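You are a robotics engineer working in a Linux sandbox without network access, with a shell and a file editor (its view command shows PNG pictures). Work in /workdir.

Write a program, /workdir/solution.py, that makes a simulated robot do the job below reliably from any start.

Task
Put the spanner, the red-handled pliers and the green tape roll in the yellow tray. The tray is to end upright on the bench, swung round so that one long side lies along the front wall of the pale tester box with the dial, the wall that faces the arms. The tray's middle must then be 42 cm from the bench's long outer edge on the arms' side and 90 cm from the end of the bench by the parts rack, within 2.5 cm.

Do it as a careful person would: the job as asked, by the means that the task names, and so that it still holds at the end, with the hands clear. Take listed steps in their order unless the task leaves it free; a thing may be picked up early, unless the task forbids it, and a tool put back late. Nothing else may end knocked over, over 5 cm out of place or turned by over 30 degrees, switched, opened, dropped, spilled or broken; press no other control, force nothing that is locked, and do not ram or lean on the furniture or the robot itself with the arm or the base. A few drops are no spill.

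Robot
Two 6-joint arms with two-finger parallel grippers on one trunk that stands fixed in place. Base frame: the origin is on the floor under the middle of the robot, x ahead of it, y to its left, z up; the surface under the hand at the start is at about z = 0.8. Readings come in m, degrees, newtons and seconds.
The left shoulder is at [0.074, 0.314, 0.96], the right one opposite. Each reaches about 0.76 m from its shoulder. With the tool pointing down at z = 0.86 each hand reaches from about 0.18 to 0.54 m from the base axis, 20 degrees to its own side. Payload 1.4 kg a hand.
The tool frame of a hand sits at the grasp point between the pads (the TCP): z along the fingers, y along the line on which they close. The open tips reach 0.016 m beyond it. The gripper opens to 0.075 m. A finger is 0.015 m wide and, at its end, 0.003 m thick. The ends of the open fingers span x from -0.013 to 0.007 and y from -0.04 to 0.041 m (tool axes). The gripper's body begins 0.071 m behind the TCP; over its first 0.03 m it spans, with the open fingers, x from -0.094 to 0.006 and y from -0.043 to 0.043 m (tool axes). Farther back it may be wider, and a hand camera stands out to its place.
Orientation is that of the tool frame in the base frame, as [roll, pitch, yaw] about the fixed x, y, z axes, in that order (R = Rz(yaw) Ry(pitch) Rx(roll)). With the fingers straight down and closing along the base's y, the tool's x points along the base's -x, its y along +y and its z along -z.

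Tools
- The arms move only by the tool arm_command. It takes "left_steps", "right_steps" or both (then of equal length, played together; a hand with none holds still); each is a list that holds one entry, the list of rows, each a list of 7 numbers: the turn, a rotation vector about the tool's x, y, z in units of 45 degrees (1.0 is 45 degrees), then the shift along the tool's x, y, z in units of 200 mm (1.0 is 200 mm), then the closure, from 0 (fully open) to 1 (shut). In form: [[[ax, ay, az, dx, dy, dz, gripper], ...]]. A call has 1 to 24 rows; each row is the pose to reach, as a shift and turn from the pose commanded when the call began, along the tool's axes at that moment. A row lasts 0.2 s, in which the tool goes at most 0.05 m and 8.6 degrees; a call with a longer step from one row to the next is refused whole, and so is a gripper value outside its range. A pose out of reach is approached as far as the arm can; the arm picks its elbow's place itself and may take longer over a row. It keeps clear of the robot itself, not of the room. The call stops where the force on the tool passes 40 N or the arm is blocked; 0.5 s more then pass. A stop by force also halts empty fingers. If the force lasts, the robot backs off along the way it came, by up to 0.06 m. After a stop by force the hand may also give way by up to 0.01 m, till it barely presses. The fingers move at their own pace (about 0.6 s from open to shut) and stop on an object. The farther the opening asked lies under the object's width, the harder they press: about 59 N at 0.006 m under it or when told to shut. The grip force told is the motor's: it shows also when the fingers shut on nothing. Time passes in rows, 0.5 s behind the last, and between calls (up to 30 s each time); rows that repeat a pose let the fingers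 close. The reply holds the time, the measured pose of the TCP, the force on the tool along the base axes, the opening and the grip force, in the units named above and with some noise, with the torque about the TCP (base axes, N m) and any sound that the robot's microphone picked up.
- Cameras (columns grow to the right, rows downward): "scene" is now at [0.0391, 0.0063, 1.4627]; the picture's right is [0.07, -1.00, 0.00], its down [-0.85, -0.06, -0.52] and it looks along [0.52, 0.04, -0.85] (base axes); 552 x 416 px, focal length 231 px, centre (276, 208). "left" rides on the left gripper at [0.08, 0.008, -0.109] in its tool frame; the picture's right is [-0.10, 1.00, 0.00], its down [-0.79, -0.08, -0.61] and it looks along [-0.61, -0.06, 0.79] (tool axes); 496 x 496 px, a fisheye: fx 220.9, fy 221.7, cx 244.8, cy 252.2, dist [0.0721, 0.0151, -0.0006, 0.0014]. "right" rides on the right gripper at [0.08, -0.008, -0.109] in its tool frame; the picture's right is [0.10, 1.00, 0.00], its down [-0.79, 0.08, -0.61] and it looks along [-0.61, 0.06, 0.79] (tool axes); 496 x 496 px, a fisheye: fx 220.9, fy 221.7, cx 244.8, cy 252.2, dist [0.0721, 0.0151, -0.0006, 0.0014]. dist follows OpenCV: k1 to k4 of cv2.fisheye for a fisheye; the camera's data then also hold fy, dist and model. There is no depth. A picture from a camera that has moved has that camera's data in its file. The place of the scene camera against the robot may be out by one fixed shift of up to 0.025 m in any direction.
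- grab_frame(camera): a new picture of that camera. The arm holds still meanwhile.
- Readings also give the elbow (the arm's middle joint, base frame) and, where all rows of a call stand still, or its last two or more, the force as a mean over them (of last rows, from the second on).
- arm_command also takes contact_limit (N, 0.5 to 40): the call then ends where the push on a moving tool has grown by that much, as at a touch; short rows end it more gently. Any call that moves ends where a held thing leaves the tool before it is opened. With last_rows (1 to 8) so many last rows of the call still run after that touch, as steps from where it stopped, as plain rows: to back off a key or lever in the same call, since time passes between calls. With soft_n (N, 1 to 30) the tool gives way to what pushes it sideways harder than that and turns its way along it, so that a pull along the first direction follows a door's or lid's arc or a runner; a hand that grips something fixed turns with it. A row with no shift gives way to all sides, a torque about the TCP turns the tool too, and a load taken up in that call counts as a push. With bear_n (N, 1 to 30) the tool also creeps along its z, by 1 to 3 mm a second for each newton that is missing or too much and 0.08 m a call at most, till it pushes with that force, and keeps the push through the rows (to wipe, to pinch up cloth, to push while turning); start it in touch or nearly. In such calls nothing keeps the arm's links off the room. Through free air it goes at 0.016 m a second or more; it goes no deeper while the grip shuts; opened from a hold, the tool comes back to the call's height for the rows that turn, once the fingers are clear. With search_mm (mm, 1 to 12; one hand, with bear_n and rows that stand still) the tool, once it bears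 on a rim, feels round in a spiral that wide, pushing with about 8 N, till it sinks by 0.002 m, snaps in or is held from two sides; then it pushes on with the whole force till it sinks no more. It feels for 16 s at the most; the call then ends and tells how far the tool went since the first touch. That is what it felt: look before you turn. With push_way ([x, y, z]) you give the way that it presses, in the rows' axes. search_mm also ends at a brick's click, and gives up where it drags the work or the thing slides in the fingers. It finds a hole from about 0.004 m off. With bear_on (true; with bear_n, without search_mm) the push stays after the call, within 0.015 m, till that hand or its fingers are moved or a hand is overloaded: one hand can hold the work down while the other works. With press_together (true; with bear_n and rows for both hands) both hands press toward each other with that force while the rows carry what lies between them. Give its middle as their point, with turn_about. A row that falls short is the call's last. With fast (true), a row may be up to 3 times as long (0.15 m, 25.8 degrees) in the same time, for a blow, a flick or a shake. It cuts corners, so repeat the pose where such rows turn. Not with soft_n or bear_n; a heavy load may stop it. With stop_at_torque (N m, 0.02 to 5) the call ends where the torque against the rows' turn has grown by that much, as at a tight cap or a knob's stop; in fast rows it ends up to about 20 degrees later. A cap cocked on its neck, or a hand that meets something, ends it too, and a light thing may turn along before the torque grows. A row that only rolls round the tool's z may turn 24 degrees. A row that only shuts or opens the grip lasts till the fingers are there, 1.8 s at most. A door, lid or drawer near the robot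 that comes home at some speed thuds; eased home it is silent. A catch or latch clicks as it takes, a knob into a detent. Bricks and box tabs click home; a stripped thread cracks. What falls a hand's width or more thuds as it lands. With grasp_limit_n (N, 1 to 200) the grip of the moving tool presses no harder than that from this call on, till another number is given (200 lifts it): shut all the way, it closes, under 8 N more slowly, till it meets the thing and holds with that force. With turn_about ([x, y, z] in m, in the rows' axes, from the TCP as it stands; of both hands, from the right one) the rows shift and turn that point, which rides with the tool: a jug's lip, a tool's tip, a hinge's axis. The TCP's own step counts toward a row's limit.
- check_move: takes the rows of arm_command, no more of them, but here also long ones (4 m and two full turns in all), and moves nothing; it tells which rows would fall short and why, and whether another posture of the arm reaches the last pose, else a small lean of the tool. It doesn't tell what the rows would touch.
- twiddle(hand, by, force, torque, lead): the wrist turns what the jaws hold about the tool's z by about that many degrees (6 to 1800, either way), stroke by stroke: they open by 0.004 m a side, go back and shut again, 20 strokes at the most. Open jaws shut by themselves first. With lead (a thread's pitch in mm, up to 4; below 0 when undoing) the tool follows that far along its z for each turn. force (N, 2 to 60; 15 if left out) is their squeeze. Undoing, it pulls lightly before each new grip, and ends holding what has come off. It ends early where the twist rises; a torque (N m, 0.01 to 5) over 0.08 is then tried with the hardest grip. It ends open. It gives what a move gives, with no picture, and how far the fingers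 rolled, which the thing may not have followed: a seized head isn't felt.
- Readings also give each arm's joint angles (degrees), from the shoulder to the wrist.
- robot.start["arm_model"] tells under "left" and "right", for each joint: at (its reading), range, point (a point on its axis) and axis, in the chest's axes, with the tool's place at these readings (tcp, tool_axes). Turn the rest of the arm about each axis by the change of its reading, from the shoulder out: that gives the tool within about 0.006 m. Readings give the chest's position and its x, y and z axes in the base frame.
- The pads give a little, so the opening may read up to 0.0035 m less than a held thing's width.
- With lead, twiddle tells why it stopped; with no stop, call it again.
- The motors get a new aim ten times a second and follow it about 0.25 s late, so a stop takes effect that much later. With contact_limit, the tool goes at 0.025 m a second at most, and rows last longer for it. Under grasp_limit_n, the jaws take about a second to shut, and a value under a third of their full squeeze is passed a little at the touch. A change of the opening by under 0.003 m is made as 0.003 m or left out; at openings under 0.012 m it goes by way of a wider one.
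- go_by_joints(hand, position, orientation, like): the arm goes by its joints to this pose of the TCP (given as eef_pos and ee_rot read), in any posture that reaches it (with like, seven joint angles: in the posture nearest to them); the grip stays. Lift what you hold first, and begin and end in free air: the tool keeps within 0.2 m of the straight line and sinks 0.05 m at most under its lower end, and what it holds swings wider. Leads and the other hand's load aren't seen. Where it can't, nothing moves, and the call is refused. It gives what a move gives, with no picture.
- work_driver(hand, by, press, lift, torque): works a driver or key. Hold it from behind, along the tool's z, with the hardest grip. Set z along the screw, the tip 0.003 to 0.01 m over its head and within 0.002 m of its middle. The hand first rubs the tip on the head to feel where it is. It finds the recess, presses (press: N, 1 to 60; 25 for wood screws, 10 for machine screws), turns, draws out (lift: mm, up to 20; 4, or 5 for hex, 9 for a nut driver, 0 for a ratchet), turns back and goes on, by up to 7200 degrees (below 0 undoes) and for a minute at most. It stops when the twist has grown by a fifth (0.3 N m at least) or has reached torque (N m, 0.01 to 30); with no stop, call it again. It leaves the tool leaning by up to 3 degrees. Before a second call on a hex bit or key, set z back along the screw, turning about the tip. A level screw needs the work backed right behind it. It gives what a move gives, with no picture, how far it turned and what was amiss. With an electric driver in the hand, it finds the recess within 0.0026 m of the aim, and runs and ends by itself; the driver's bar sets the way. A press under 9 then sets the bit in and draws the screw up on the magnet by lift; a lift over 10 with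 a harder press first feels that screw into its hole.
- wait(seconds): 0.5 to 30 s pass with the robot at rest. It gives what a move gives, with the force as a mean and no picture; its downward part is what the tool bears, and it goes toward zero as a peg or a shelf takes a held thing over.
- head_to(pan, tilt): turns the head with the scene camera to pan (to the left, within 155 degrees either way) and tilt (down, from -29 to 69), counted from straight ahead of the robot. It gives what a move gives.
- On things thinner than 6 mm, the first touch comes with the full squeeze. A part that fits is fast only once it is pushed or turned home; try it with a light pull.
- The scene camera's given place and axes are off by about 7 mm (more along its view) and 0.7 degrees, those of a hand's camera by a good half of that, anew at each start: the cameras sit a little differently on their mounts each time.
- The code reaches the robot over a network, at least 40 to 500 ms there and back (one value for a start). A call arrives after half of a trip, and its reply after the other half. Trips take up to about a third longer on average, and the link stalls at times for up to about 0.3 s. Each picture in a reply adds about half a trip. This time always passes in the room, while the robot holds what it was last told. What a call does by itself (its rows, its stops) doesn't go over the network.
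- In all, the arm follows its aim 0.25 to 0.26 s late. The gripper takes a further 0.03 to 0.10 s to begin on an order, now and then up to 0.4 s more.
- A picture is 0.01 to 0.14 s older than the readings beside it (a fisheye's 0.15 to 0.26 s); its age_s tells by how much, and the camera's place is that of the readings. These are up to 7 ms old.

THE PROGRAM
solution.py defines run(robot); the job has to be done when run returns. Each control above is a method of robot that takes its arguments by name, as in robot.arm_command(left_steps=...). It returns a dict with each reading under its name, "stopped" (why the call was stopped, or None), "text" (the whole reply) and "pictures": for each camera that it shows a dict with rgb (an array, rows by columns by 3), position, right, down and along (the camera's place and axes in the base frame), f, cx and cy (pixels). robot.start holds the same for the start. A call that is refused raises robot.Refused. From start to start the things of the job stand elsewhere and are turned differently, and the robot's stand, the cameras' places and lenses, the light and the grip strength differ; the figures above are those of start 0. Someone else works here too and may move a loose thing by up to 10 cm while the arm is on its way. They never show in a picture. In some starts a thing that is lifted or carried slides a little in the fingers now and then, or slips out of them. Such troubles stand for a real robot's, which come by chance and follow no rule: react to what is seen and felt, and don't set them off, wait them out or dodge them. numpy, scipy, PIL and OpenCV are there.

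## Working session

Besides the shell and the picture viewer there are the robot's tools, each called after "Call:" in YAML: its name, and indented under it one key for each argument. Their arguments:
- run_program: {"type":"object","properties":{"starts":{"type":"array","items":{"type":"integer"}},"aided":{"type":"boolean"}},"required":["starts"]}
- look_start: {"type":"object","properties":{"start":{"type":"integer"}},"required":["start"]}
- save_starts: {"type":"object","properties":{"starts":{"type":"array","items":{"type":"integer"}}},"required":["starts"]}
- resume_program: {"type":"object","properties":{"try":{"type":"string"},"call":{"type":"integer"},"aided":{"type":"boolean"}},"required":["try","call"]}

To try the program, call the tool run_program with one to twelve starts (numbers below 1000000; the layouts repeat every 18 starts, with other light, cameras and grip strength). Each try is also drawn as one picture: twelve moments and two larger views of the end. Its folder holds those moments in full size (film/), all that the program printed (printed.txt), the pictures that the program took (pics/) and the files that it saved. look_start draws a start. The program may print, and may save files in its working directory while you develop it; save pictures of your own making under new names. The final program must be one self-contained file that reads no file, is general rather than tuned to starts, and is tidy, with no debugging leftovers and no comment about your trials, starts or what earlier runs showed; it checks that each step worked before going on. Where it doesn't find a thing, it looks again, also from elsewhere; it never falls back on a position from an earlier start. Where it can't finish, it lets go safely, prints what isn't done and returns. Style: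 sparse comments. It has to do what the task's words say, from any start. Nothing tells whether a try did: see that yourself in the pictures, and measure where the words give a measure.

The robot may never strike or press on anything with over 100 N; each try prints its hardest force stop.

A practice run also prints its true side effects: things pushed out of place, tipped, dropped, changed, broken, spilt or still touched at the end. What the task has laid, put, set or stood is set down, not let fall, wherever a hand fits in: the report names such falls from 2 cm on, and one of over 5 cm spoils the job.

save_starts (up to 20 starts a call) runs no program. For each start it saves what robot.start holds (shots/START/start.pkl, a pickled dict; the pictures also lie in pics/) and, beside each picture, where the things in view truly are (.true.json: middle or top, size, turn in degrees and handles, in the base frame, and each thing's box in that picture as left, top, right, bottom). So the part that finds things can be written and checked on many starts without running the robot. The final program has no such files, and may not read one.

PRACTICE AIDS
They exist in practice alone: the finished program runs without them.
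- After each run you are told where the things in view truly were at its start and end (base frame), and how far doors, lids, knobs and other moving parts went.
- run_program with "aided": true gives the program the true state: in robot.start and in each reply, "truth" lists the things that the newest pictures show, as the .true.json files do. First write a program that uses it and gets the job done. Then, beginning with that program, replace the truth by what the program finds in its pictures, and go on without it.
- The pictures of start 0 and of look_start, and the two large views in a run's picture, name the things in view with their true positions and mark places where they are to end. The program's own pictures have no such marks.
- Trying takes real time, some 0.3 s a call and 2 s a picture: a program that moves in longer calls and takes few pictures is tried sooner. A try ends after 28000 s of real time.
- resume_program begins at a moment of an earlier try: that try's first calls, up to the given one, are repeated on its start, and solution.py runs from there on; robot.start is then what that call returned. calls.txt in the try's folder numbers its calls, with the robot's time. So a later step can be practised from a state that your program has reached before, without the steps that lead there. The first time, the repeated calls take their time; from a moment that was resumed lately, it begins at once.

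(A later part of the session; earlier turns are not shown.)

```bash
cd /workdir && cat src/a_head.py src/b_view.py src/c_arm.py
```

```text
"""Load spanner, pliers and tape roll into the yellow tray, then slide the tray up to the tester box."""
import copy
import itertools
from collections import Counter
from contextlib import suppress
from dataclasses import dataclass, replace

import cv2
import numpy as np
from scipy import ndimage, optimize
from scipy.spatial import KDTree
from scipy.spatial.transform import Rotation, Slerp

rad = np.radians
UP = np.array([0.0, 0.0, 1.0])

BENCH_Z = 0.8
GOAL_FROM_EDGE, GOAL_FROM_END = 0.42, 0.90
EDGE_BEYOND_MAT, END_BEYOND_MAT = 0.118, 0.03
TRAY_RIM, TRAY_FOOT, TRAY_HEIGHT, TRAY_FLOOR = np.array([0.14, 0.10]), np.array([0.125, 0.088]), 0.09, 0.004
PIVOT = 0.05  # how far the pliers' hinge lies ahead of their middle


class Trouble(Exception):
    """A step did not work."""


def turn(axis, angle):
    c, s = np.cos(angle), np.sin(angle)
    i, j = (axis + 1) % 3, (axis + 2) % 3
    R = np.zeros(np.shape(angle) + (3, 3))
    R[..., axis, axis] = 1
    R[..., i, i], R[..., i, j], R[..., j, i], R[..., j, j] = c, -s, s, c
    return R


def unit(v):
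    return v / np.linalg.norm(v, axis=-1, keepdims=True)


def wrap(angle, period=2 * np.pi):
    return (angle + period / 2) % period - period / 2


def mesh(*axes):
    return np.stack(np.meshgrid(*axes, indexing="ij"), -1)


def plane(xs, ys, z):
    return mesh(xs, ys, [z])[:, :, 0]


def heading(R):
    return np.arctan2(R[1, 0] - R[0, 1], R[0, 0] + R[1, 1])


@dataclass
class Place:
    """Where something lies on the bench: its middle, the direction of its length and, if hinged, how far it is open."""
    x: float
    y: float
    yaw: float = 0.0
    z: float = BENCH_Z
    spread: float = 0.0

    @property
    def foot(self):
        return np.array([self.x, self.y, self.z])

    def to_base(self, points):
        return np.asarray(points) @ turn(2, self.yaw).T + self.foot

    def to_own(self, points):
        return (np.asarray(points) - self.foot) @ turn(2, self.yaw)

    def gap(self, other):
        return np.hypot(self.x - other.x, self.y - other.y)

    def toward(self, other, share):
        return Place(*(a + share * (b - a) for a, b in ((self.x, other.x), (self.y, other.y), (self.yaw, other.yaw))))


# ---------------------------------------------------------------- shapes

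class Outline:
    """The rim of a coloured patch, with outward normals; drop leads down to the foot of a wall of the same colour."""

    def __init__(self, colour, points, normals, drop=None, weights=None, grain=0.002, spread=0.0):
        self.colour, self.points, self.normals, self.grain, self.spread = colour, points, normals, grain, spread
        self.drop = np.zeros_like(points) if drop is None else drop
        self.weights = np.ones(len(points)) if weights is None else weights
        self.level = points[0, 2]

    def seen_from(self, eye):
        wall = np.cross(np.cross(UP, self.normals), -self.drop)
        return self.points + self.drop * (np.sum(wall * (eye - self.points), 1) > 0)[:, None]


def trace(strokes, level):
    """Rim points and normals of round-ended strokes (path, radius, whether it adds or cuts)."""
    res, half = 0.0002, 550
    mask = np.zeros((2 * half, 2 * half), np.uint8)
    for path, radius, adds in strokes:
        path = np.round(np.array(path + path[-1:])[:, ::-1] / res + half).astype(np.int32)
        cv2.polylines(mask, [path], False, int(adds), round(2 * radius / res))
    rim = np.vstack([c[::10, 0, ::-1] for c in cv2.findContours(mask, cv2.RETR_LIST, cv2.CHAIN_APPROX_NONE)[0]])
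    slope = np.stack([ndimage.gaussian_filter(mask * 1.0, 6, order=o)[tuple(rim.T)] for o in ((1, 0), (0, 1))], 1)
    return np.c_[(rim - half) * res, np.full(len(rim), level)], np.c_[-unit(slope), np.zeros(len(rim))]


def spanner_outline():
    points, normals = trace([([(-0.076, 0)], 0.0108, True), ([(-0.064, 0), (0.064, 0)], 0.007, True),
                             ([(0.074, 0)], 0.0148, True), ([(-0.076, 0)], 0.0075, False),
                             ([(0.077, 0), (0.1, 0)], 0.007, False)], 0.005)
    # Edges that run on past its ends belong to something else.
    beyond = mesh(np.r_[-0.14:-0.095:0.002, 0.097:0.142:0.002], [-0.007, 0.007], [0.005]).reshape(-1, 3)
    return Outline("pale", np.vstack([points, beyond]), np.vstack([normals, unit(beyond * [0, 1, 0])]),
                   weights=np.r_[np.ones(len(points)), -np.ones(len(beyond))])


def pliers_outline(spread):
    handle = np.array([(-0.08, 0.0205), (-0.05, 0.0215), (-0.02, 0.019), (0.012, 0.0135)])
    handle = (handle - [PIVOT, 0]) @ turn(2, spread / 2)[:2, :2] + [PIVOT, 0]
    return Outline("red", *trace([([(x, side * y) for x, y in handle], 0.007, True) for side in (1, -1)], 0.008), spread=spread)


def tape_outline():
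    points, normals = trace([([(0, 0)], 0.031, True), ([(0, 0)], 0.02, False)], 0.019)
    return Outline("green", points, normals, -0.019 * UP * (np.hypot(*points.T[:2]) > 0.025)[:, None])


def tray_outline():
    points, normals = [], []
    for out in np.array([[1.0, 0], [0, 1], [-1, 0], [0, -1]]):
        half = abs(out[::-1]) @ TRAY_RIM - 0.016
        for s in np.arange(-half, half + 1e-6, 0.004):
            points.append([*(out * TRAY_RIM + s * out[::-1]), TRAY_HEIGHT])
            normals.append([*out, 0])
    points = np.array(points)
    return Outline("yellow", points, np.array(normals), points * [*(TRAY_FOOT / TRAY_RIM - 1), -1], grain=0.006)


def tray_distance(points):
    """How far points in the tray's frame are from its walls."""
    half = TRAY_FOOT + (TRAY_RIM - TRAY_FOOT) * np.clip(points[..., 2:] / TRAY_HEIGHT, 0, 1)
    return np.hypot(np.max(abs(points[..., :2]) - half, -1), np.maximum(points[..., 2] - TRAY_HEIGHT, 0))


@dataclass(eq=False)
class Thing:
    name: str
    outlines: list
    yaws: np.ndarray
    discs: np.ndarray  # rows of (x, radius) that cover it
    height: float
    spots: tuple  # where along x to take it, best first
    width: float
    opening: float
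    hover: float  # how far over the grasp the last look is taken

    def centres(self):
        return np.outer(self.discs[:, 0], [1, 0, 0]) + self.height / 2 * UP

    def radii(self, place):
        return self.discs[:, 1] + abs(self.discs[:, 0] - PIVOT) * place.spread / 2

    def distance(self, place, points):
        x, y, z = np.moveaxis(place.to_own(points)[..., None, :], -1, 0)
        return np.maximum(np.hypot(x - self.discs[:, 0], y) - self.radii(place), z - self.height).min(-1)

    def hull(self, place):
        ring = turn(2, rad(np.arange(0, 360, 30)))[:, :, 0]
        rim = (self.centres()[:, None] + self.radii(place)[:, None, None] * ring).reshape(-1, 3)
        return place.to_base(np.vstack([rim + side * self.height / 2 * UP for side in (1, -1)]))


ALL_ROUND = rad(np.arange(0, 360, 4))
SPANNER = Thing("spanner", [spanner_outline()], ALL_ROUND, np.c_[np.linspace(-0.074, 0.074, 7), np.full(7, 0.013)],
                0.008, (0.002, -0.015, 0.018, -0.03, 0.033), 0.014, 0.045, 0.025)
PLIERS = Thing("pliers", [pliers_outline(spread) for spread in rad(np.arange(0, 33, 4))], ALL_ROUND,
               np.array([(-0.06, 0.03), (-0.03, 0.028), (0, 0.023), (0.03, 0.015), (0.055, 0.013), (0.076, 0.01)]),
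               0.016, (0.0, -0.012), 0.044, 0.075, 0.055)
TAPE = Thing("tape roll", [tape_outline()], np.zeros(1), np.array([(0, 0.031)]), 0.019, (0.0,), 0.062, 0.075, 0.033)
THINGS = SPANNER, PLIERS, TAPE
TRAY = tray_outline()
TRAY_HULL = np.array([[*(half * corner), z] for half, z in ((TRAY_RIM, TRAY_HEIGHT), (TRAY_FOOT, 0))
                      for corner in mesh(np.linspace(-1, 1, 5), np.linspace(-1, 1, 5)).reshape(-1, 2)])


# ---------------------------------------------------------------- pictures

def sample(image, pixels):
    pixels = pixels.astype(np.float32)
    return cv2.remap(image, pixels[..., 0], pixels[..., 1], cv2.INTER_LINEAR, borderMode=cv2.BORDER_REPLICATE)


def peak(profiles):
    """Position (between samples) and height of the maximum along the last axis."""
    k = np.clip(np.argmax(profiles, -1), 1, profiles.shape[-1] - 2)[..., None]
    a, b, c = (np.take_along_axis(profiles, k + d, -1)[..., 0] for d in (-1, 0, 1))
    return k[..., 0] + np.clip(0.5 * (c - a) / np.maximum(2 * b - a - c, 1e-9), -1, 1), b


class View:
    """A picture with its camera; the rows of axes are right, down and along."""

    def __init__(self, picture):
        self.rgb = np.asarray(picture["rgb"], np.float32)[..., :3]
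        self.eye = np.array(picture["position"], float)
        self.axes = Rotation.from_matrix([picture[k] for k in ("right", "down", "along")]).as_matrix()
        self.focal = np.array([picture["f"], picture.get("fy", picture["f"])])
        self.centre = np.array([picture["cx"], picture["cy"]]) - 0.5
        self.dist = picture["dist"] if picture.get("model") == "fisheye" else None
        self.stripes = 0.0
        self.clear = np.zeros(self.rgb.shape[:2], np.float32)
        self.clear[3:-3, 3:-3] = 1
        if self.dist is not None:
            self.clear[np.linalg.norm(mesh(*map(np.arange, self.clear.shape)) - self.centre[::-1], axis=-1) > 250] = 0

    def _radius(self, angle):
        if self.dist is None:
            return np.tan(np.minimum(angle, 1.5))
        return angle * np.polyval([*self.dist[::-1], 1], angle**2)

    def pixels(self, points):
        c = (points - self.eye) @ self.axes.T
        off = np.hypot(c[..., 0], c[..., 1]) + 1e-9
        return self.centre + self.focal * c[..., :2] * (self._radius(np.arctan2(off, c[..., 2])) / off)[..., None]

    def rays(self, pixels):
        d = (pixels - self.centre) / self.focal
        radius, table = np.linalg.norm(d, axis=-1, keepdims=True) + 1e-9, np.linspace(0, 1.5, 1500)
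        angle = np.interp(radius, self._radius(table), table)
        return np.concatenate([d / radius * np.sin(angle), np.cos(angle)], -1) @ self.axes

    def onto(self, points, z):
        """Where the lines of sight through the points meet that height."""
        return self.eye + (points - self.eye) * (z - self.eye[2]) / np.minimum(points[..., 2:] - self.eye[2], -1e-3)

    def ground(self, z=BENCH_Z):
        """The point at that height behind each pixel."""
        return self.onto(self.eye + self.rays(mesh(*map(np.arange, self.clear.shape))[..., ::-1]), z)

    def covered(self, points, margin=0):
        """The pixels that a convex body with these corners covers."""
        hull = cv2.convexHull(np.clip(self.pixels(points).round(), -2000, 2000).astype(np.int32))
        mask = cv2.fillPoly(np.zeros(self.clear.shape, np.uint8), [hull], 1)
        return cv2.polylines(mask, [hull], True, 1, 2 * margin + 1) > 0

    def without(self, mask):
        other = copy.copy(self)
        other.clear = self.clear * ~mask
        return other

    def tint(self, colour):
        """How far each pixel stands out in a colour: in grey levels, and as a share of its brightness."""
        r, g, b = np.moveaxis(self.rgb, 2, 0)
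        if colour == "pale":
            return self.rgb.min(2), 0.6 * np.log(self.rgb.min(2) + 8) - self.stripes
        levels = {"yellow": np.minimum(r, 1.5 * g) - b - 0.3 * np.maximum(r - 1.5 * g, 0),
                  "red": r - 2 * g + np.minimum(g, b), "green": 2 * (g - np.maximum(r, b))}[colour]
        share = levels / (self.rgb.max(2) + 20)
        return np.maximum(levels, 0), np.clip(share, 0.2 if colour == "yellow" else 0.1, 0.5)

    def search(self, outlines, about, extent, yaws):
        """The place within extent of about where the picture's edges follow one of the outlines best, and how well."""
        outline = outlines[-1]
        res = outline.grain
        size = int((np.hypot(*outline.points.T[:2]).max() + 2 * abs(outline.drop).max() + 0.005) / res)
        xs, ys = (res * np.arange(-int(e / res) - size, int(e / res) + size + 1) for e in extent)
        frame = Place(about.x, about.y, 0.0, about.z)
        at = self.pixels(frame.to_base(plane(xs, ys, outline.level)))
        flat = sample(cv2.GaussianBlur(self.tint(outline.colour)[1], (0, 0), 0.6 if self.dist is None else 1.0), at)
        gx, gy = (ndimage.gaussian_filter(flat, 0.8, order=o) for o in ((1, 0), (0, 1)))
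        g = (gx + 1j * gy) / np.sqrt(gx**2 + gy**2 + 0.02**2) * (sample(self.clear, at) > 0.99)
        field = np.dstack([g.real, g.imag, (g * g).real, (g * g).imag]).astype(np.float32)
        best = None, -1.0
        for outline, yaw in itertools.product(outlines, yaws):
            place = Place(about.x, about.y, yaw, about.z)
            points = self.onto(place.to_base(outline.seen_from(place.to_own(self.eye))), about.z + outline.level)
            cells = np.clip(np.round(frame.to_own(points)[:, :2] / res).astype(int) + size, 0, 2 * size)
            n = -(outline.normals[:, 0] + 1j * outline.normals[:, 1]) * np.exp(1j * yaw)
            kernel = np.zeros((2 * size + 1, 2 * size + 1, 4), np.float32)
            np.add.at(kernel, tuple(cells.T), np.c_[n.real, n.imag, 0.5 * (n * n).real, 0.5 * (n * n).imag] * outline.weights[:, None])
            _, score, _, (j, i) = cv2.minMaxLoc(cv2.matchTemplate(field, kernel, cv2.TM_CCORR) / (1.5 * np.sum(outline.weights > 0)))
            if score > best[1]:
                best = Place(about.x + xs[i + size], about.y + ys[j + size], wrap(yaw), about.z, outline.spread), score
        return best

    def fit(self, outline, guess, reach, height=1e-5, tilt=1e-5):
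        """Fit an outline's pose to the edges, its height and tilt within the given spreads.

        Returns its foot, its axes and the share of the outline that the picture bears out."""
        levels, share = self.tint(outline.colour)
        spread = np.array([0.03, 0.03, height, tilt, tilt, 0.15])

        def pose(x):
            x = x * spread
            return guess.foot + x[:3], Rotation.from_rotvec(x[3:]).as_matrix() @ turn(2, guess.yaw)

        x = np.zeros(6)
        for width in reach * np.array([1, 1, 0.6, 0.35, 0.2]):
            foot, R = pose(x)
            points = outline.seen_from((self.eye - foot) @ R)
            at = self.pixels(foot + points @ R.T)
            way = self.pixels(foot + (points + 1e-3 * np.cross(UP, outline.normals)) @ R.T) - at
            normal = unit(way) @ [[0, 1], [-1, 0]]
            span = max(2.5, width * np.median(np.linalg.norm(way, axis=1)) / 1e-3)
            steps = np.arange(-span, span + 0.1, 0.5)
            across = at[:, None] + steps[:, None] * normal[:, None]
            fall = -ndimage.gaussian_filter1d(sample(levels, across), 1.5, 1, order=1)
            if outline.colour != "pale":
                fall *= sample(share, across + 3 * normal[:, None]) < 0.33
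            index, strength = peak(fall)
            found = at + (steps[0] + 0.5 * index)[:, None] * normal
            good = (strength > 2) & (outline.weights > 0) & (sample(self.clear, found[None])[0] > 0.99)
            if outline.colour != "pale":
                good &= sample(share, (found - 1.5 * normal)[None])[0] > 0.3
            if good.sum() < 15:
                return foot, R, 0.0

            def offsets(x):
                foot, R = pose(x)
                return np.sum((self.pixels(foot + points[good] @ R.T) - found[good]) * normal[good], 1)

            x = optimize.least_squares(lambda x: np.r_[0.3 * np.arcsinh(offsets(x) / (0.12 * span)), x], x).x
        return *pose(x), np.sum(abs(offsets(x)) < 1.5) / np.sum(outline.weights > 0)

    def border(self, start, way, reach, along):
        """Two points on the first long, straight step from dark to pale on the bench top, going that way from start."""
        out, grey = np.arange(*reach, 0.002), self.tint("pale")[1]

        def steps(slant):
            frame = Place(*start, way + slant)
            slope = ndimage.gaussian_filter1d(sample(grey, self.pixels(frame.to_base(plane(out, along, 0)))), 2, 0, order=1)
            return frame, slope, np.median(slope, 1)

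        frame, slope, profile = max(map(steps, rad(np.arange(-6, 6.1, 0.5))), key=lambda s: np.sum(np.maximum(s[2], 0)**3))
        if profile.max() < 0.009:
            raise Trouble("a border of the bench top is not in sight")
        k = np.argmax(profile > 0.45 * profile.max())
        k = np.clip(k + np.argmax(profile[k:k + 6]), 5, len(out) - 6)
        at, strength = peak(slope[k - 5:k + 6].T)
        good = (strength > 0.5 * profile[k]) & (strength < 2.5 * profile[k])
        offset = out[k - 5] + 0.002 * at[good]
        line = optimize.least_squares(lambda c: np.polyval(c, along[good]) - offset, [0, out[k]], loss="cauchy", f_scale=0.001).x
        return frame.to_base(np.c_[np.polyval(line, along[[0, -1]]), along[[0, -1]], [0, 0]])


# ---------------------------------------------------------------- arms

SIDE = {"left": 1.0, "right": -1.0}
UPPER, FORE, ELBOW_BEND, WRIST = 0.264, 0.2523, rad(13.76), 0.074
WRIST_IN_TOOL = np.array([-0.044, 0.0, -0.1663])
OPEN, TIP = 0.075, 0.016
CREEP = 0.003  # m a row, while the tool seeks a light push


def shoulder(hand):
    return np.array([0.06, 0.3 * SIDE[hand], 0.96])


def links(hand, q):
    """Shoulder, elbow and the two wrist joints, and the tool's axes."""
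    az, a, b, c, d, e = np.moveaxis(np.asarray(q, float), -1, 0)
    slopes = np.stack([np.full_like(a, np.pi / 2), a, a + b - ELBOW_BEND, a + b + c], -1)
    ways = np.stack([np.sin(slopes) * np.cos(az)[..., None], np.sin(slopes) * np.sin(az)[..., None], np.cos(slopes)], -1)
    joints = shoulder(hand) + np.cumsum(ways * np.array([0.02, UPPER, FORE, WRIST])[:, None], -2)
    return joints, turn(2, az) @ turn(1, a + b + c) @ turn(0, d) @ turn(2, e)


def forward(hand, q):
    joints, R = links(hand, q)
    return joints[..., 3, :] - R @ WRIST_IN_TOOL, R


def inverse(hand, p, R):
    """Joint angles for a tool pose, and how far (roughly in m) it lies inside the arm's limits."""
    w = p + R @ WRIST_IN_TOOL - shoulder(hand)
    az = np.arctan2(w[..., 1], w[..., 0])
    M = turn(2, -az) @ R
    pitch = np.arctan2(M[..., 0, 2], M[..., 2, 2]) % (2 * np.pi)
    d, e = -np.arcsin(np.clip(M[..., 1, 2], -1, 1)), np.arctan2(M[..., 1, 0], M[..., 1, 1])
    r = np.hypot(w[..., 0], w[..., 1]) - 0.02 - WRIST * np.sin(pitch)
    h = w[..., 2] - WRIST * np.cos(pitch)
    span = np.hypot(r, h)
    bend = np.arccos(np.clip((span**2 - UPPER**2 - FORE**2) / (2 * UPPER * FORE), -1, 1))
    a = np.arctan2(r, h) - np.arctan2(FORE * np.sin(bend), UPPER + FORE * np.cos(bend))
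    b = bend + ELBOW_BEND
    q = np.stack([az, a, b, pitch - a - b, d, e], -1)
    return q, np.minimum(UPPER + FORE - span, 0.2 * np.min(rad([165, 88, 85, 118]) - abs(q[..., 2:]), -1))


def grip_axes(yaw, pitch=0.0, roll=0.0):
    """Fingers down, closing across yaw, their tips swung forward by pitch and to the left by roll."""
    return turn(2, yaw) @ turn(0, roll) @ turn(1, np.pi - np.asarray(pitch))


def lean_to_reach(hand, p, R):
    """Joint angles for the tool at p, leaning outward from R no more than it has to."""
    out = np.arctan2(*(p - shoulder(hand))[1::-1])
    q, slack = inverse(hand, p, turn(2, out) @ turn(1, -rad(np.arange(80.0))) @ turn(2, -out) @ R)
    return q[np.argmax(np.minimum(slack, 0.012))]


def folded(hand, outward):
    return rad([outward * SIDE[hand], -30, 104, 83, 0, 0])


def between(vias, count):
    t = np.linspace(0, len(vias) - 1, count)
    return np.stack([np.interp(t, np.arange(len(vias)), column) for column in np.transpose(vias)], -1)


class Arms:
    def __init__(self, robot):
        self.robot, self.now = robot, robot.start
        self.closure = {"left": 0.0, "right": 0.0}

    def pose(self, hand):
        return np.array(self.now[hand + "_eef_pos"]), Rotation.from_euler("xyz", self.now[hand + "_ee_rot"], degrees=True).as_matrix()

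    def joints(self, hand):
        return inverse(hand, *self.pose(hand))[0]

    def width(self, hand):
        return self.now[hand + "_width"]

    def send(self, rows, **options):
        steps = {hand + "_steps": [[row + [self.closure[hand]] for row in block.tolist()]] for hand, block in rows.items()}
        try:
            self.now = self.robot.arm_command(**steps, **options)
        except self.robot.Refused as refusal:
            raise Trouble(f"a move was refused: {refusal}") from refusal
        note("move", n=len(next(iter(rows.values()))), options=options, now=self.now)  #D
        return self.now["stopped"]

    def follow(self, paths, step=0.035, **options):
        """Play paths (points, axes) that begin at the present poses; returns what stopped them, if anything."""
        cost = 0
        for p, R in paths.values():
            swing = Rotation.from_matrix(R[:-1].transpose(0, 2, 1) @ R[1:]).magnitude()
            cost = np.maximum(cost, np.maximum(np.linalg.norm(np.diff(p, axis=0), axis=1), 0.3 * swing) / step)
        along = np.r_[0, np.cumsum(cost + 1e-6)]
        t = np.linspace(0, 1, int(np.ceil(along[-1] * 1.25)) + 2)
        at = np.interp((t - 0.035 * np.sin(2 * np.pi * t)) * along[-1], along, np.arange(len(along)))
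        poses = {hand: (np.stack([np.interp(at, np.arange(len(p)), column) for column in p.T], 1),
                        Slerp(np.arange(len(p)), Rotation.from_matrix(R))(at)) for hand, (p, R) in paths.items()}
        for k in range(0, len(t) - 1, 24):
            rows = {hand: np.c_[(R[k].inv() * R[k + 1:k + 25]).as_rotvec() / rad(45), R[k].inv().apply(p[k + 1:k + 25] - p[k]) / 0.2]
                    for hand, (p, R) in poses.items()}
            if self.send(rows, **options):
                return self.now["stopped"]
        return None

    def swing(self, goals, **options):
        return self.follow({hand: forward(hand, between([self.joints(hand), *vias], 61)) for hand, vias in goals.items()}, **options)

    def line(self, hand, p, R=None, **options):
        p0, R0 = self.pose(hand)
        return self.follow({hand: (np.array([p0, p]), np.array([R0, R0 if R is None else R]))}, **options)

    def creep(self, hand, count, shift, axes):
        """Sink for so many rows with a push of a few newtons at most, while shifting sideways and turning to axes."""
        R = self.pose(hand)[1]
        last = np.r_[Rotation.from_matrix(R.T @ axes).as_rotvec() / rad(45), shift @ R / 0.2]
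        last /= max(1, np.linalg.norm(last[:3]) / (0.1 * count), np.linalg.norm(last[3:]) / (0.05 * count))
        return self.send({hand: np.outer(np.arange(1, count + 1) / count, last)}, bear_n=3, push_way=(-R[2]).tolist())

    def grip(self, hand, opening, **options):
        self.closure[hand] = float(np.clip(1 - opening / OPEN, 0, 1))
        self.send({hand: np.zeros((3, 6))}, **options)
        return self.width(hand)
```

```bash
cd /workdir && cat src/d_room.py src/e_hand.py
```

```text
# ---------------------------------------------------------------- the bench and what stands on it

PLIERS_HEAD_CM2 = 20


def disc(radius):
    return cv2.getStructuringElement(cv2.MORPH_ELLIPSE, (2 * radius + 1, 2 * radius + 1))


def find_tray(view, about, extent, yaws, height=1e-5, tilt=1e-5):
    guess, score = view.search([TRAY], about, extent, yaws)
    foot, R, support = view.fit(TRAY, guess, 0.02, height, tilt)
    note("tray", guess=guess, score=score, foot=foot, R=R, support=support)  #D
    if support < 0.2:
        raise Trouble("the tray is not in sight")
    return foot, R


class Bench:
    """Sets the scene camera right by the mat's borders and the tray's size, and measures where the tray is to go."""

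    def __init__(self, picture):
        self.twist, self.shift = np.eye(3), np.zeros(3)
        view = View(picture)
        foot, R = find_tray(view, Place(0.55, 0.0), (0.25, 0.35), ALL_ROUND[:45], 0.05, 0.03)
        near, far, end = (unit(np.cross(*(line - view.eye))) for line in self.borders(view, foot))
        length = np.cross(near, far)
        up = unit(np.cross(length, np.cross(end, length)))
        self.twist = Rotation.from_rotvec(np.cross(up * np.sign(up[2]), UP)).as_matrix()
        foot, R = find_tray(self.corrected(picture), Place(*foot[:2]), (0.06, 0.06), [heading(R)], 0.05)
        self.shift[2] = BENCH_Z - foot[2]
        view = self.corrected(picture)
        near, _, end = self.borders(view, foot)
        edge = Place(*near[0, :2], np.arctan2(*(near[0] - near[1])[1::-1]) - np.pi / 2)
        self.corner = Place(*edge.to_base([0, edge.to_own(end)[:, 1].mean(), 0])[:2], edge.yaw)
        self.spot = np.array([GOAL_FROM_EDGE - EDGE_BEYOND_MAT, END_BEYOND_MAT - GOAL_FROM_END, 0])
        self.wall = 0.0
        with suppress(Trouble):
            wall = self.corner.to_own(view.border(self.goal.foot[:2], edge.yaw, (0.07, 0.15), np.arange(-0.04, 0.12, 0.002)))
            gap = wall[:, 0].mean() - self.spot[0] - TRAY_RIM[1]
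            if abs(gap) < 0.025:
                self.wall = np.arctan2(*(wall[1] - wall[0])[1::-1]) - np.pi / 2
                self.spot[0] += np.clip(gap - 0.008, -0.012, 0)

    def inland(self, points):
        """How far the points are inside the bench's near edge."""
        return self.corner.to_own(points)[..., 0] + EDGE_BEYOND_MAT

    @property
    def goal(self):
        return Place(*self.corner.to_base(self.spot)[:2], self.corner.yaw + self.wall - np.pi / 2)

    @property
    def swing(self):
        """The spot straight in front of the goal where the tray has room to turn."""
        return Place(*self.goal.to_base([0, -0.18, 0])[:2], self.goal.yaw)

    def move(self, shift):
        self.shift[:2] += shift
        self.corner = Place(*(self.corner.foot[:2] + shift), self.corner.yaw)

    @staticmethod
    def borders(view, tray):
        along = np.arange(-0.55, 0.55, 0.004)
        near = view.border((tray[0], tray[1] + 0.2), np.pi, (-0.1, 0.35), along)
        far = view.border((near[:, 0].mean(), tray[1] + 0.2), 0, (0.55, 1.0), along)
        depth = (far - near)[:, 0].mean()
        end = view.border((near[:, 0].mean(), tray[1]), np.pi / 2, (0.55, 1.2), np.arange(0.03 - depth, -0.03, 0.003))
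        return near, far, end

    def corrected(self, picture):
        view = View(picture)
        view.axes, view.eye = view.axes @ self.twist.T, view.eye + self.shift
        return view

    def view(self, picture):
        """A corrected view of the bench top alone, with the stripes of its rail evened out."""
        view = self.corrected(picture)
        x, y, _ = np.moveaxis(self.corner.to_own(view.ground()), -1, 0)
        view.clear *= (x > -EDGE_BEYOND_MAT - 0.03) & (x < 0.75) & (y < 0)
        row = np.clip((x + 0.2) / 0.001, 0, 215).astype(int)
        seen = (view.clear > 0) & (y < -0.15) & (y > -1.15)
        profile = ndimage.median(view.tint("pale")[1], np.where(seen, row, -1), np.arange(216))
        view.stripes = np.nan_to_num(np.float32(profile))[row]
        return view


def clutter(view, known, behind_tray, ground):
    """How high something unknown may stand on the ground points: up to where bare bench shows behind them."""
    seen = (view.clear > 0) & ~known
    grey = cv2.GaussianBlur(view.tint("pale")[1], (0, 0), 0.8)
    colour = np.log(view.rgb + 20)
    colour -= colour.mean(2, keepdims=True)
    colour = np.linalg.norm(cv2.GaussianBlur(colour - np.median(colour[seen], 0), (0, 0), 1), axis=2)
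    busy = (abs(grey - cv2.medianBlur(grey, 5)) > 0.04) | (colour > 0.2)
    bare = np.float32(seen & ~busy & (abs(grey) < 0.25))
    grey -= cv2.GaussianBlur(grey * bare, (0, 0), 25) / (cv2.GaussianBlur(bare, (0, 0), 25) + 1e-3)
    dark = ndimage.binary_opening(seen & (grey < -0.24), disc(1))
    lines = ndimage.binary_dilation(seen & (grey - cv2.medianBlur(grey, 5) > 0.025), disc(2))
    patches = ndimage.label(~lines)[0]
    size = np.bincount(patches.ravel())[patches]
    ringed = ndimage.binary_dilation((size > 120) & (size < 900) & ~known, disc(3))
    busy = ndimage.binary_opening(seen & (busy | (grey > 0.13) | dark), np.ones((2, 1)))
    busy = ndimage.binary_opening(ndimage.binary_closing(busy, disc(6)), disc(5))

    step, radii = 0.005, np.arange(0, 1.6, 0.005)
    fan = [*view.eye[:2], BENCH_Z] + radii[:, None, None] * turn(2, step * np.arange(-300, 301))[:, :, 0]
    at = view.pixels(fan)
    busy, dark, ringed, unseen = (sample(np.float32(mask), at) > 0.5 for mask in (busy, dark, ringed, behind_tray))
    # Shiny housings mirror the bench, so what lies between a dark foot and the next clutter counts as clutter too.
    after_dark = ndimage.maximum_filter1d(dark, 41, 0, origin=20)
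    busy |= after_dark & ndimage.binary_closing(busy | dark, np.ones((41, 1)))
    busy = ndimage.binary_opening(busy, np.ones((3, 5)))
    heights, end = np.zeros(busy.shape), np.zeros(busy.shape[1])
    for k in reversed(range(len(radii))):
        end = np.maximum(end * (busy[k] | unseen[k]), radii[k] * busy[k])
        heights[k] = (view.eye[2] - BENCH_Z) * (end > 0) * (1 - radii[k] / np.maximum(end, step))
    # What runs out of the picture may be of any height.
    outside = np.any(abs(at - view.centre) > view.centre - 12, -1)
    heights = np.where(np.logical_and.accumulate((busy | outside)[::-1])[::-1], 0.4, np.minimum(heights, 0.3))
    # Of a clear tub only the rim shows, and it stands nearer than it seems.
    heights = np.maximum(heights, 0.06 * ndimage.maximum_filter1d(ringed, 9, 0, origin=-4))
    x, y, _ = np.moveaxis(ground - view.eye, -1, 0)
    return ndimage.map_coordinates(heights, [np.hypot(x, y) / step, np.arctan2(y, x) / step + 300], order=0)


class Room:
    """What one scene picture tells: where the tray and the wanted things are, and what has to be kept clear of."""
    LOW, CELL, SHAPE = np.array([0.1, -0.85, BENCH_Z]), 0.01, (90, 170, 40)

    def __init__(self, bench, picture, wanted):
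        self.bench, self.view, self.places = bench, bench.view(picture), {}
        foot, R = find_tray(self.view, Place(0.55, 0.0), (0.25, 0.35), ALL_ROUND[:45])
        self.tray = Place(*foot[:2], bench.goal.yaw + wrap(heading(R) - bench.goal.yaw, np.pi))
        self.behind_tray = self.known = self.view.covered(self.tray.to_base(TRAY_HULL), 2)
        self.cells = self.LOW + self.CELL * mesh(*map(np.arange, self.SHAPE))
        ground = self.cells[:, :, 0]
        self.beside_tray = np.any(abs(self.tray.to_own(ground)[..., :2]) > TRAY_RIM + 0.02, -1) & (bench.inland(ground) > -0.02)
        self.chart()
        for thing in reversed(wanted):
            hidden = self.known
            if thing is SPANNER:
                tall = clutter(self.view, self.known, self.behind_tray, self.view.ground()) > 0.03
                hidden = hidden | ndimage.binary_dilation(tall, disc(3))
            place, score = self.view.without(hidden).search(thing.outlines[::2], Place(0.46, 0.0), (0.24, 0.7), thing.yaws)
            note("scene", name=thing.name, place=place, score=score)  #D
            if score > 0.33:
                self.add(thing, place)

    def add(self, thing, place):
        self.places[thing] = place
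        self.known = self.known | self.view.covered(thing.hull(place), 2)
        self.chart()

    def chart(self):
        heights = clutter(self.view, self.known, self.behind_tray, self.cells[:, :, 0]) * self.beside_tray
        solid = self.cells[..., 2] < BENCH_Z + heights[..., None] - 0.015
        self.distance = self.CELL * (ndimage.distance_transform_edt(~solid) - ndimage.distance_transform_edt(solid) - 0.5)

    def clearance(self, points, but=None):
        """How far the points are from the clutter, the tray's walls and the things on the bench."""
        gap = ndimage.map_coordinates(self.distance, np.moveaxis(points - self.LOW, -1, 0) / self.CELL, order=1, mode="nearest")
        if but is not TRAY:
            gap = np.minimum(gap, tray_distance(self.tray.to_own(points)))
        for thing, place in self.places.items():
            if thing is not but:
                gap = np.minimum(gap, thing.distance(place, points) + 0.015)
        return gap


class Contents:
    """What a hand camera sees on the tray's floor: which things, told by their colours, and which spots are taken."""

    def __init__(self, view, foot, R):
        cells = plane(*(np.arange(-half, half, 0.002) for half in TRAY_FOOT), 0.012)
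        points = foot + cells @ R.T
        at, at_rim = view.pixels(points), (view.onto(points, foot[2] + TRAY_HEIGHT) - foot) @ R
        seen = (sample(view.clear, at) > 0.99) & np.all(abs(at_rim[..., :2]) < TRAY_RIM - 0.005, -1)
        if seen.mean() < 0.5:
            raise Trouble("the tray's floor is not in sight")
        red, green = (seen & (sample(view.tint(colour)[1], at) > 0.3) for colour in ("red", "green"))
        saturation = sample(1 - view.rgb.min(2) / (view.rgb.max(2) + 1), at)
        steel = seen & (saturation < 0.72 * np.median(saturation[seen]))
        steel &= ~ndimage.binary_fill_holes(ndimage.binary_dilation(green, disc(3))) & ~ndimage.binary_dilation(red, disc(2))
        cm2 = {thing: 0.04 * mask.sum() for thing, mask in ((SPANNER, steel), (PLIERS, red), (TAPE, green))}
        note("contents", seen=round(seen.mean(), 2), area=np.array(list(cm2.values())))  #D
        if cm2[PLIERS] > 7:
            cm2[SPANNER] -= PLIERS_HEAD_CM2
        self.things = {thing for thing, area in cm2.items() if area > 7}
        self.taken = KDTree(np.vstack([cells[steel | red | green][:, :2], [1, 1]]))


# ---------------------------------------------------------------- the hand's shape and camera

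MIRROR = np.array([1, -1, 1])


def hand_spheres(opening, load=None):
    """Rows of (x, y, z, radius) in the tool frame that cover the hand and what it holds."""
    g = opening / 2
    half = np.array([(-0.003, g + 0.002, 0.012, 0.005), (0.0, g + 0.003, -0.008, 0.006), (-0.028, g + 0.003, -0.008, 0.006),
                     *[(x, g + 0.007, -0.03, 0.008) for x in (-0.002, -0.025, -0.048)],
                     *[(x, g + 0.011, -0.056, 0.013) for x in (-0.007, -0.03, -0.052, -0.075)],
                     *[(x, y, -0.085, 0.016) for x in (-0.01, -0.032, -0.056, -0.078) for y in (0.011, 0.033)]])
    middle = [(-0.044, 0, -0.12, 0.033), (-0.044, 0, -0.15, 0.033), (0.08, 0, -0.109, 0.018), (0.05, 0, -0.12, 0.012), (0.015, 0, -0.125, 0.012)]
    return np.vstack([half, half * [*MIRROR, 1], middle] + ([] if load is None else [load]))


def finger_edges(opening):
    """Points on the fingers' outlines as their camera sees them, and outward normals."""
    z = np.linspace(0.015, -0.05, 14)
    inner = np.linspace([0.002, 0, 0.014], [-0.04, -0.002, -0.04], 14)
    outer = np.c_[np.interp(-z, [-0.016, 0], [0.004, 0.006]), np.interp(-z, [-0.016, 0.015, 0.05], [0.002, 0.007, 0.022]), z]
    points = np.vstack([inner, outer]) + [0, opening / 2, 0]
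    normals = np.outer(np.repeat([-1, 1], 14), [0, 1, 0])
    return np.vstack([points, points * MIRROR]), np.vstack([normals, normals * MIRROR])


def without_hand(view, p, R, opening):
    finger = np.vstack([finger_edges(opening)[0][:28], mesh([0.006, -0.02], opening / 2 + np.array([0, 0.026]), [-0.075]).reshape(-1, 3)])
    body = mesh([-0.094, -0.02, 0.008], np.linspace(-0.048, 0.048, 5), [-0.062, -0.1, -0.19]).reshape(-1, 3)
    return view.without(np.any([view.covered(p + part @ R.T, 4) for part in (finger, finger * MIRROR, body)], 0))


class HandCamera:
    """Learns from the fingers in its pictures how the camera really sits."""
    SHIFTS = mesh(*[np.linspace(-0.01, 0.01, 21)] * 3).reshape(-1, 3)

    def __init__(self):
        self.evidence = -500 * np.sum(self.SHIFTS**2, 1)

    def view(self, picture, p, R, opening):
        view = View(picture)
        if opening > 0.03:
            points, normals = finger_edges(opening)
            grey = np.log(view.rgb.max(2) + 8)
            outside, inside = (sample(grey, view.pixels(p + (points + side * normals - self.SHIFTS[:, None]) @ R.T))
                               for side in (0.0012, -0.0012))
            self.evidence = self.evidence + np.tanh((outside - inside) / 0.15).mean(1)
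        view.eye = view.eye + R @ self.SHIFTS[np.argmax(self.evidence)]
        return without_hand(view, p, R, opening)
```

```bash
cd /workdir && cat src/f_plan.py
```

```text
# ---------------------------------------------------------------- planning

PAD = np.array([-0.002, 0.0, 0.010])


@dataclass
class Pose:
    hand: str
    p: np.ndarray
    R: np.ndarray
    cost: float = 0.0

    def carried(self, old, new):
        """The same pose relative to a thing that has gone from old to new."""
        return Pose(self.hand, new.to_base(old.to_own(self.p)), turn(2, new.yaw - old.yaw) @ self.R, self.cost)


def lack(value, wanted):
    return (np.maximum(wanted - value, 0) / 0.01)**2


def crowding(gap):
    return lack(gap, 0.03) + 4 * lack(gap, 0.02)


def apply(R, points):
    return points @ np.swapaxes(R, -1, -2)


def room_round(room, hand, p, R, spheres, but=None):
    """The least gap that hand and forearm leave at each pose."""
    joints = links(hand, inverse(hand, p, R)[0])[0]
    arm = between(np.eye(4)[1:], 9) @ joints
    points = np.concatenate([p[..., None, :] + apply(R, spheres[:, :3]), arm], -2)
    return np.min(room.clearance(points, but) - np.r_[spheres[:, 3], np.full(9, 0.04)], -1)


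def best_from_above(room, hand, p, R, cost, spheres, but=None):
    """Of these poses, the one that is easiest to reach and to come straight down to."""
    cost = cost + sum(lack(inverse(hand, p + rise * UP, R)[1], 0.02) for rise in (0, 0.03))
    keep = np.argsort(cost)[:2500]
    p, R = p[keep], R[keep]
    gap = np.min([room_round(room, hand, p + rise * UP, R, spheres, but) for rise in (0, 0.025, 0.05, 0.08)], 0)
    cost = cost[keep] + crowding(gap)
    k = np.argmin(cost)
    return Pose(hand, p[k], R[k], cost[k])


def load_of(thing, place, grasp):
    return np.c_[(place.to_base(thing.centres()) - grasp.p) @ grasp.R, np.minimum(thing.discs[:, 1], 0.03)]


def plan_grasp(room, thing, place, contents, failed):
    """The grasp that suits both the thing's place and its place in the tray, unlike those that have failed there."""
    turns = rad(np.arange(0, 360, 15 if thing is TAPE else 180))
    yaw, roll, rank = mesh(place.yaw + turns, rad([0, 7, -7, 14, -14]), np.arange(len(thing.spots))).reshape(-1, 3).T
    # Handles that lie open fit between the fingers only near their hinge.
    along = np.maximum(np.take(thing.spots, rank.astype(int)), np.interp(place.spread, rad([0, 24]), [-0.03, 0.017]))
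    spots = place.to_base(np.outer(along, [1, 0, 0]))
    tips = mesh([0.005, -0.013], np.array([-0.5, 0.5]) * thing.width, [TIP]).reshape(-1, 3)
    options = []
    for hand, pitch in itertools.product(SIDE, rad([-10, 0, 8, 16, 24, 32, 40])):
        R = grip_axes(yaw, pitch, roll)
        p = spots - R @ PAD
        p[:, 2] = place.z - apply(R, tips)[..., 2].min(1)
        cost = 2 * abs(pitch) + (pitch / rad(34))**4 + (0.5 + 25 * thing.width) * (roll / rad(7))**2 + 0.6 * rank
        cost += 0.5 * abs(inverse(hand, p, R)[0][:, 5]) + 30 * max(-SIDE[hand] * place.y, 0)
        for old in failed:
            if np.linalg.norm(old.p - place.foot) < 0.06:
                cost += 12 * np.exp(-(Rotation.from_matrix(old.R.T @ R).magnitude() / rad(20))**2)
        options.append(best_from_above(room, hand, p, R, cost, hand_spheres(thing.opening), thing))
    options = [grasp for grasp in options if grasp.cost < min(other.cost for other in options) + 15]
    return min(options, key=lambda grasp: grasp.cost + plan_release(room, thing, place, grasp, contents).cost)


def plan_release(room, thing, place, grasp, contents, blocked=()):
    """Where in the tray to lay a thing taken from place, away from the poses that were blocked."""
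    x, y, yaw, lean = mesh(np.arange(-0.08, 0.081, 0.01), np.arange(-0.05, 0.051, 0.0125), rad(np.arange(0, 360, 10)),
                           rad([0, 7, 14, 22])).reshape(-1, 4).T
    discs = np.stack([x, y], 1)[:, None] + thing.discs[:, :1] * np.stack([np.cos(yaw), np.sin(yaw)], 1)[:, None]
    margin = np.min(TRAY_FOOT - abs(discs) - thing.discs[:, 1:], (1, 2))
    overlap = contents.taken.query(discs)[0] < thing.discs[:, 1] + 0.004
    cost = lack(margin, 0.025) + 3 * np.mean(overlap, 1) + (lean / rad(9))**2 * (0.4 if thing is TAPE else 1)
    x, y, yaw, lean, cost = (column[margin > 0.008] for column in (x, y, yaw, lean, cost))
    middle = room.tray.to_base(np.c_[x, y, np.full(len(x), TRAY_FLOOR)])
    out = np.arctan2(*(middle - shoulder(grasp.hand)).T[1::-1])
    change = turn(2, out) @ turn(1, -lean) @ turn(2, room.tray.yaw + yaw - place.yaw - out)
    p = middle + change @ (grasp.p - place.foot)
    cost += sum(8 * np.exp(-np.sum((p - old.p)**2, 1) / 0.035**2) for old in blocked)
    spheres = hand_spheres(thing.width + 0.015, load_of(thing, place, grasp))
    return best_from_above(room, grasp.hand, p, change @ grasp.R, cost, spheres, thing)


def plan_route(room, hand, start, goal, spheres, loaded, but):
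    """Joint angles to pass on a short way that keeps clear of everything, and keeps a load low over the bench."""
    def stops(q):
        p, R = forward(hand, q)
        spots = [np.array([*(p[:2] - back * turn(2, q[0])[:2, 0]), z]) for back in (0, 0.06) for z in (0.96, 1.0, 1.06, 1.14)]
        return [q, *(lean_to_reach(hand, spot, R) for spot in spots), folded(hand, np.degrees(q[0]) * SIDE[hand])]

    def cost(vias):
        p, R = forward(hand, between(vias, 37))
        steps = np.linalg.norm(np.diff(p + R @ WRIST_IN_TOOL, axis=0), axis=1) + np.linalg.norm(np.diff(p, axis=0), axis=1)
        lowest = np.min(apply(R, spheres[:, :3])[..., 2] + p[:, 2:], 1) - BENCH_Z
        gap = np.minimum(room_round(room, hand, p, R, spheres, but), lowest)
        risk = lack(gap, 0.045) + loaded * (0.1 * lack(room.bench.inland(p), 0.1) + 0.02 * lack(BENCH_Z + 0.15, p[:, 2]))
        return np.sum(steps * (1 + risk[1:] + risk[:-1]))

    return min(([start, a, b, goal] for a in stops(start) for b in stops(goal)), key=cost)[1:]


def plan_shift(room, thing, grasp):
    """A place for the tray that is in easy reach and leaves this grasp room; None if the tray may stay."""
    spheres, swing = hand_spheres(thing.opening), room.bench.swing
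    hand = grasp.p + spheres[:, :3] @ grasp.R.T + np.array([0, 0.025, 0.05])[:, None, None] * UP
    walls = np.vstack([TRAY.points, TRAY.points + 0.95 * TRAY.drop])

    def hindrance(tray):
        return crowding(np.min(tray_distance(tray.to_own(hand)) - spheres[:, 3]) - 0.005) + (tray.gap(swing) / 0.05)**2

    def cost(tray):
        passing = room.clearance(np.array([room.tray.toward(tray, share).to_base(walls) for share in (0.4, 0.7, 1)]), TRAY)
        return hindrance(tray) + np.mean(crowding(passing.min(1))) + ((tray.yaw - room.tray.yaw) / rad(30))**2

    offsets = mesh(np.arange(-0.06, 0.081, 0.02), np.arange(-0.06, 0.061, 0.015), rad([-30, -15, 0, 15, 30])).reshape(-1, 3)
    best = min((Place(swing.x + x, swing.y + y, swing.yaw + yaw) for x, y, yaw in offsets), key=cost)
    note("shift", now_cost=round(hindrance(room.tray), 1), best_cost=round(cost(best), 1), then=round(hindrance(best), 1), best=best)  #D
    return best if cost(best) < hindrance(room.tray) - 7 else None


def plan_slide(tray, bench):
    """The tray's way: to the swing spot, round, and up to the wall."""
    goal, swing = bench.goal, bench.swing
    off = goal.to_own(tray.foot)
    if abs(off[0]) < 0.03 and abs(wrap(tray.yaw - goal.yaw)) < rad(8):
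        return [Place(*goal.to_base([0, min(off[1], -0.02), 0])[:2], goal.yaw), goal]
    return [Place(swing.x, swing.y, tray.yaw), swing, goal]


def plan_wall_grip(room, way):
    """A pinch on the right end wall of the tray that the right hand can keep all the way."""
    along, pitch = mesh(np.arange(-0.06, 0.041, 0.01), rad(np.arange(20, 51, 5))).reshape(-1, 2).T
    slope = np.arctan2(TRAY_RIM[0] - TRAY_FOOT[0], TRAY_HEIGHT)
    height = TRAY_HEIGHT - 0.024
    p = np.c_[np.full(len(along), TRAY_FOOT[0] + height * np.tan(slope) - 0.0015), along, np.full(len(along), height)]
    R = grip_axes(np.pi / 2, pitch, slope)
    cost = lack(TRAY_RIM[1] + along - 0.024 * np.tan(pitch), 0.04)
    cost += sum(lack(inverse("right", stop.to_base(p), turn(2, stop.yaw) @ R)[1], 0.03) for stop in way)
    return best_from_above(room, "right", room.tray.to_base(p), turn(2, room.tray.yaw) @ R, cost, hand_spheres(OPEN)[-5:])
```

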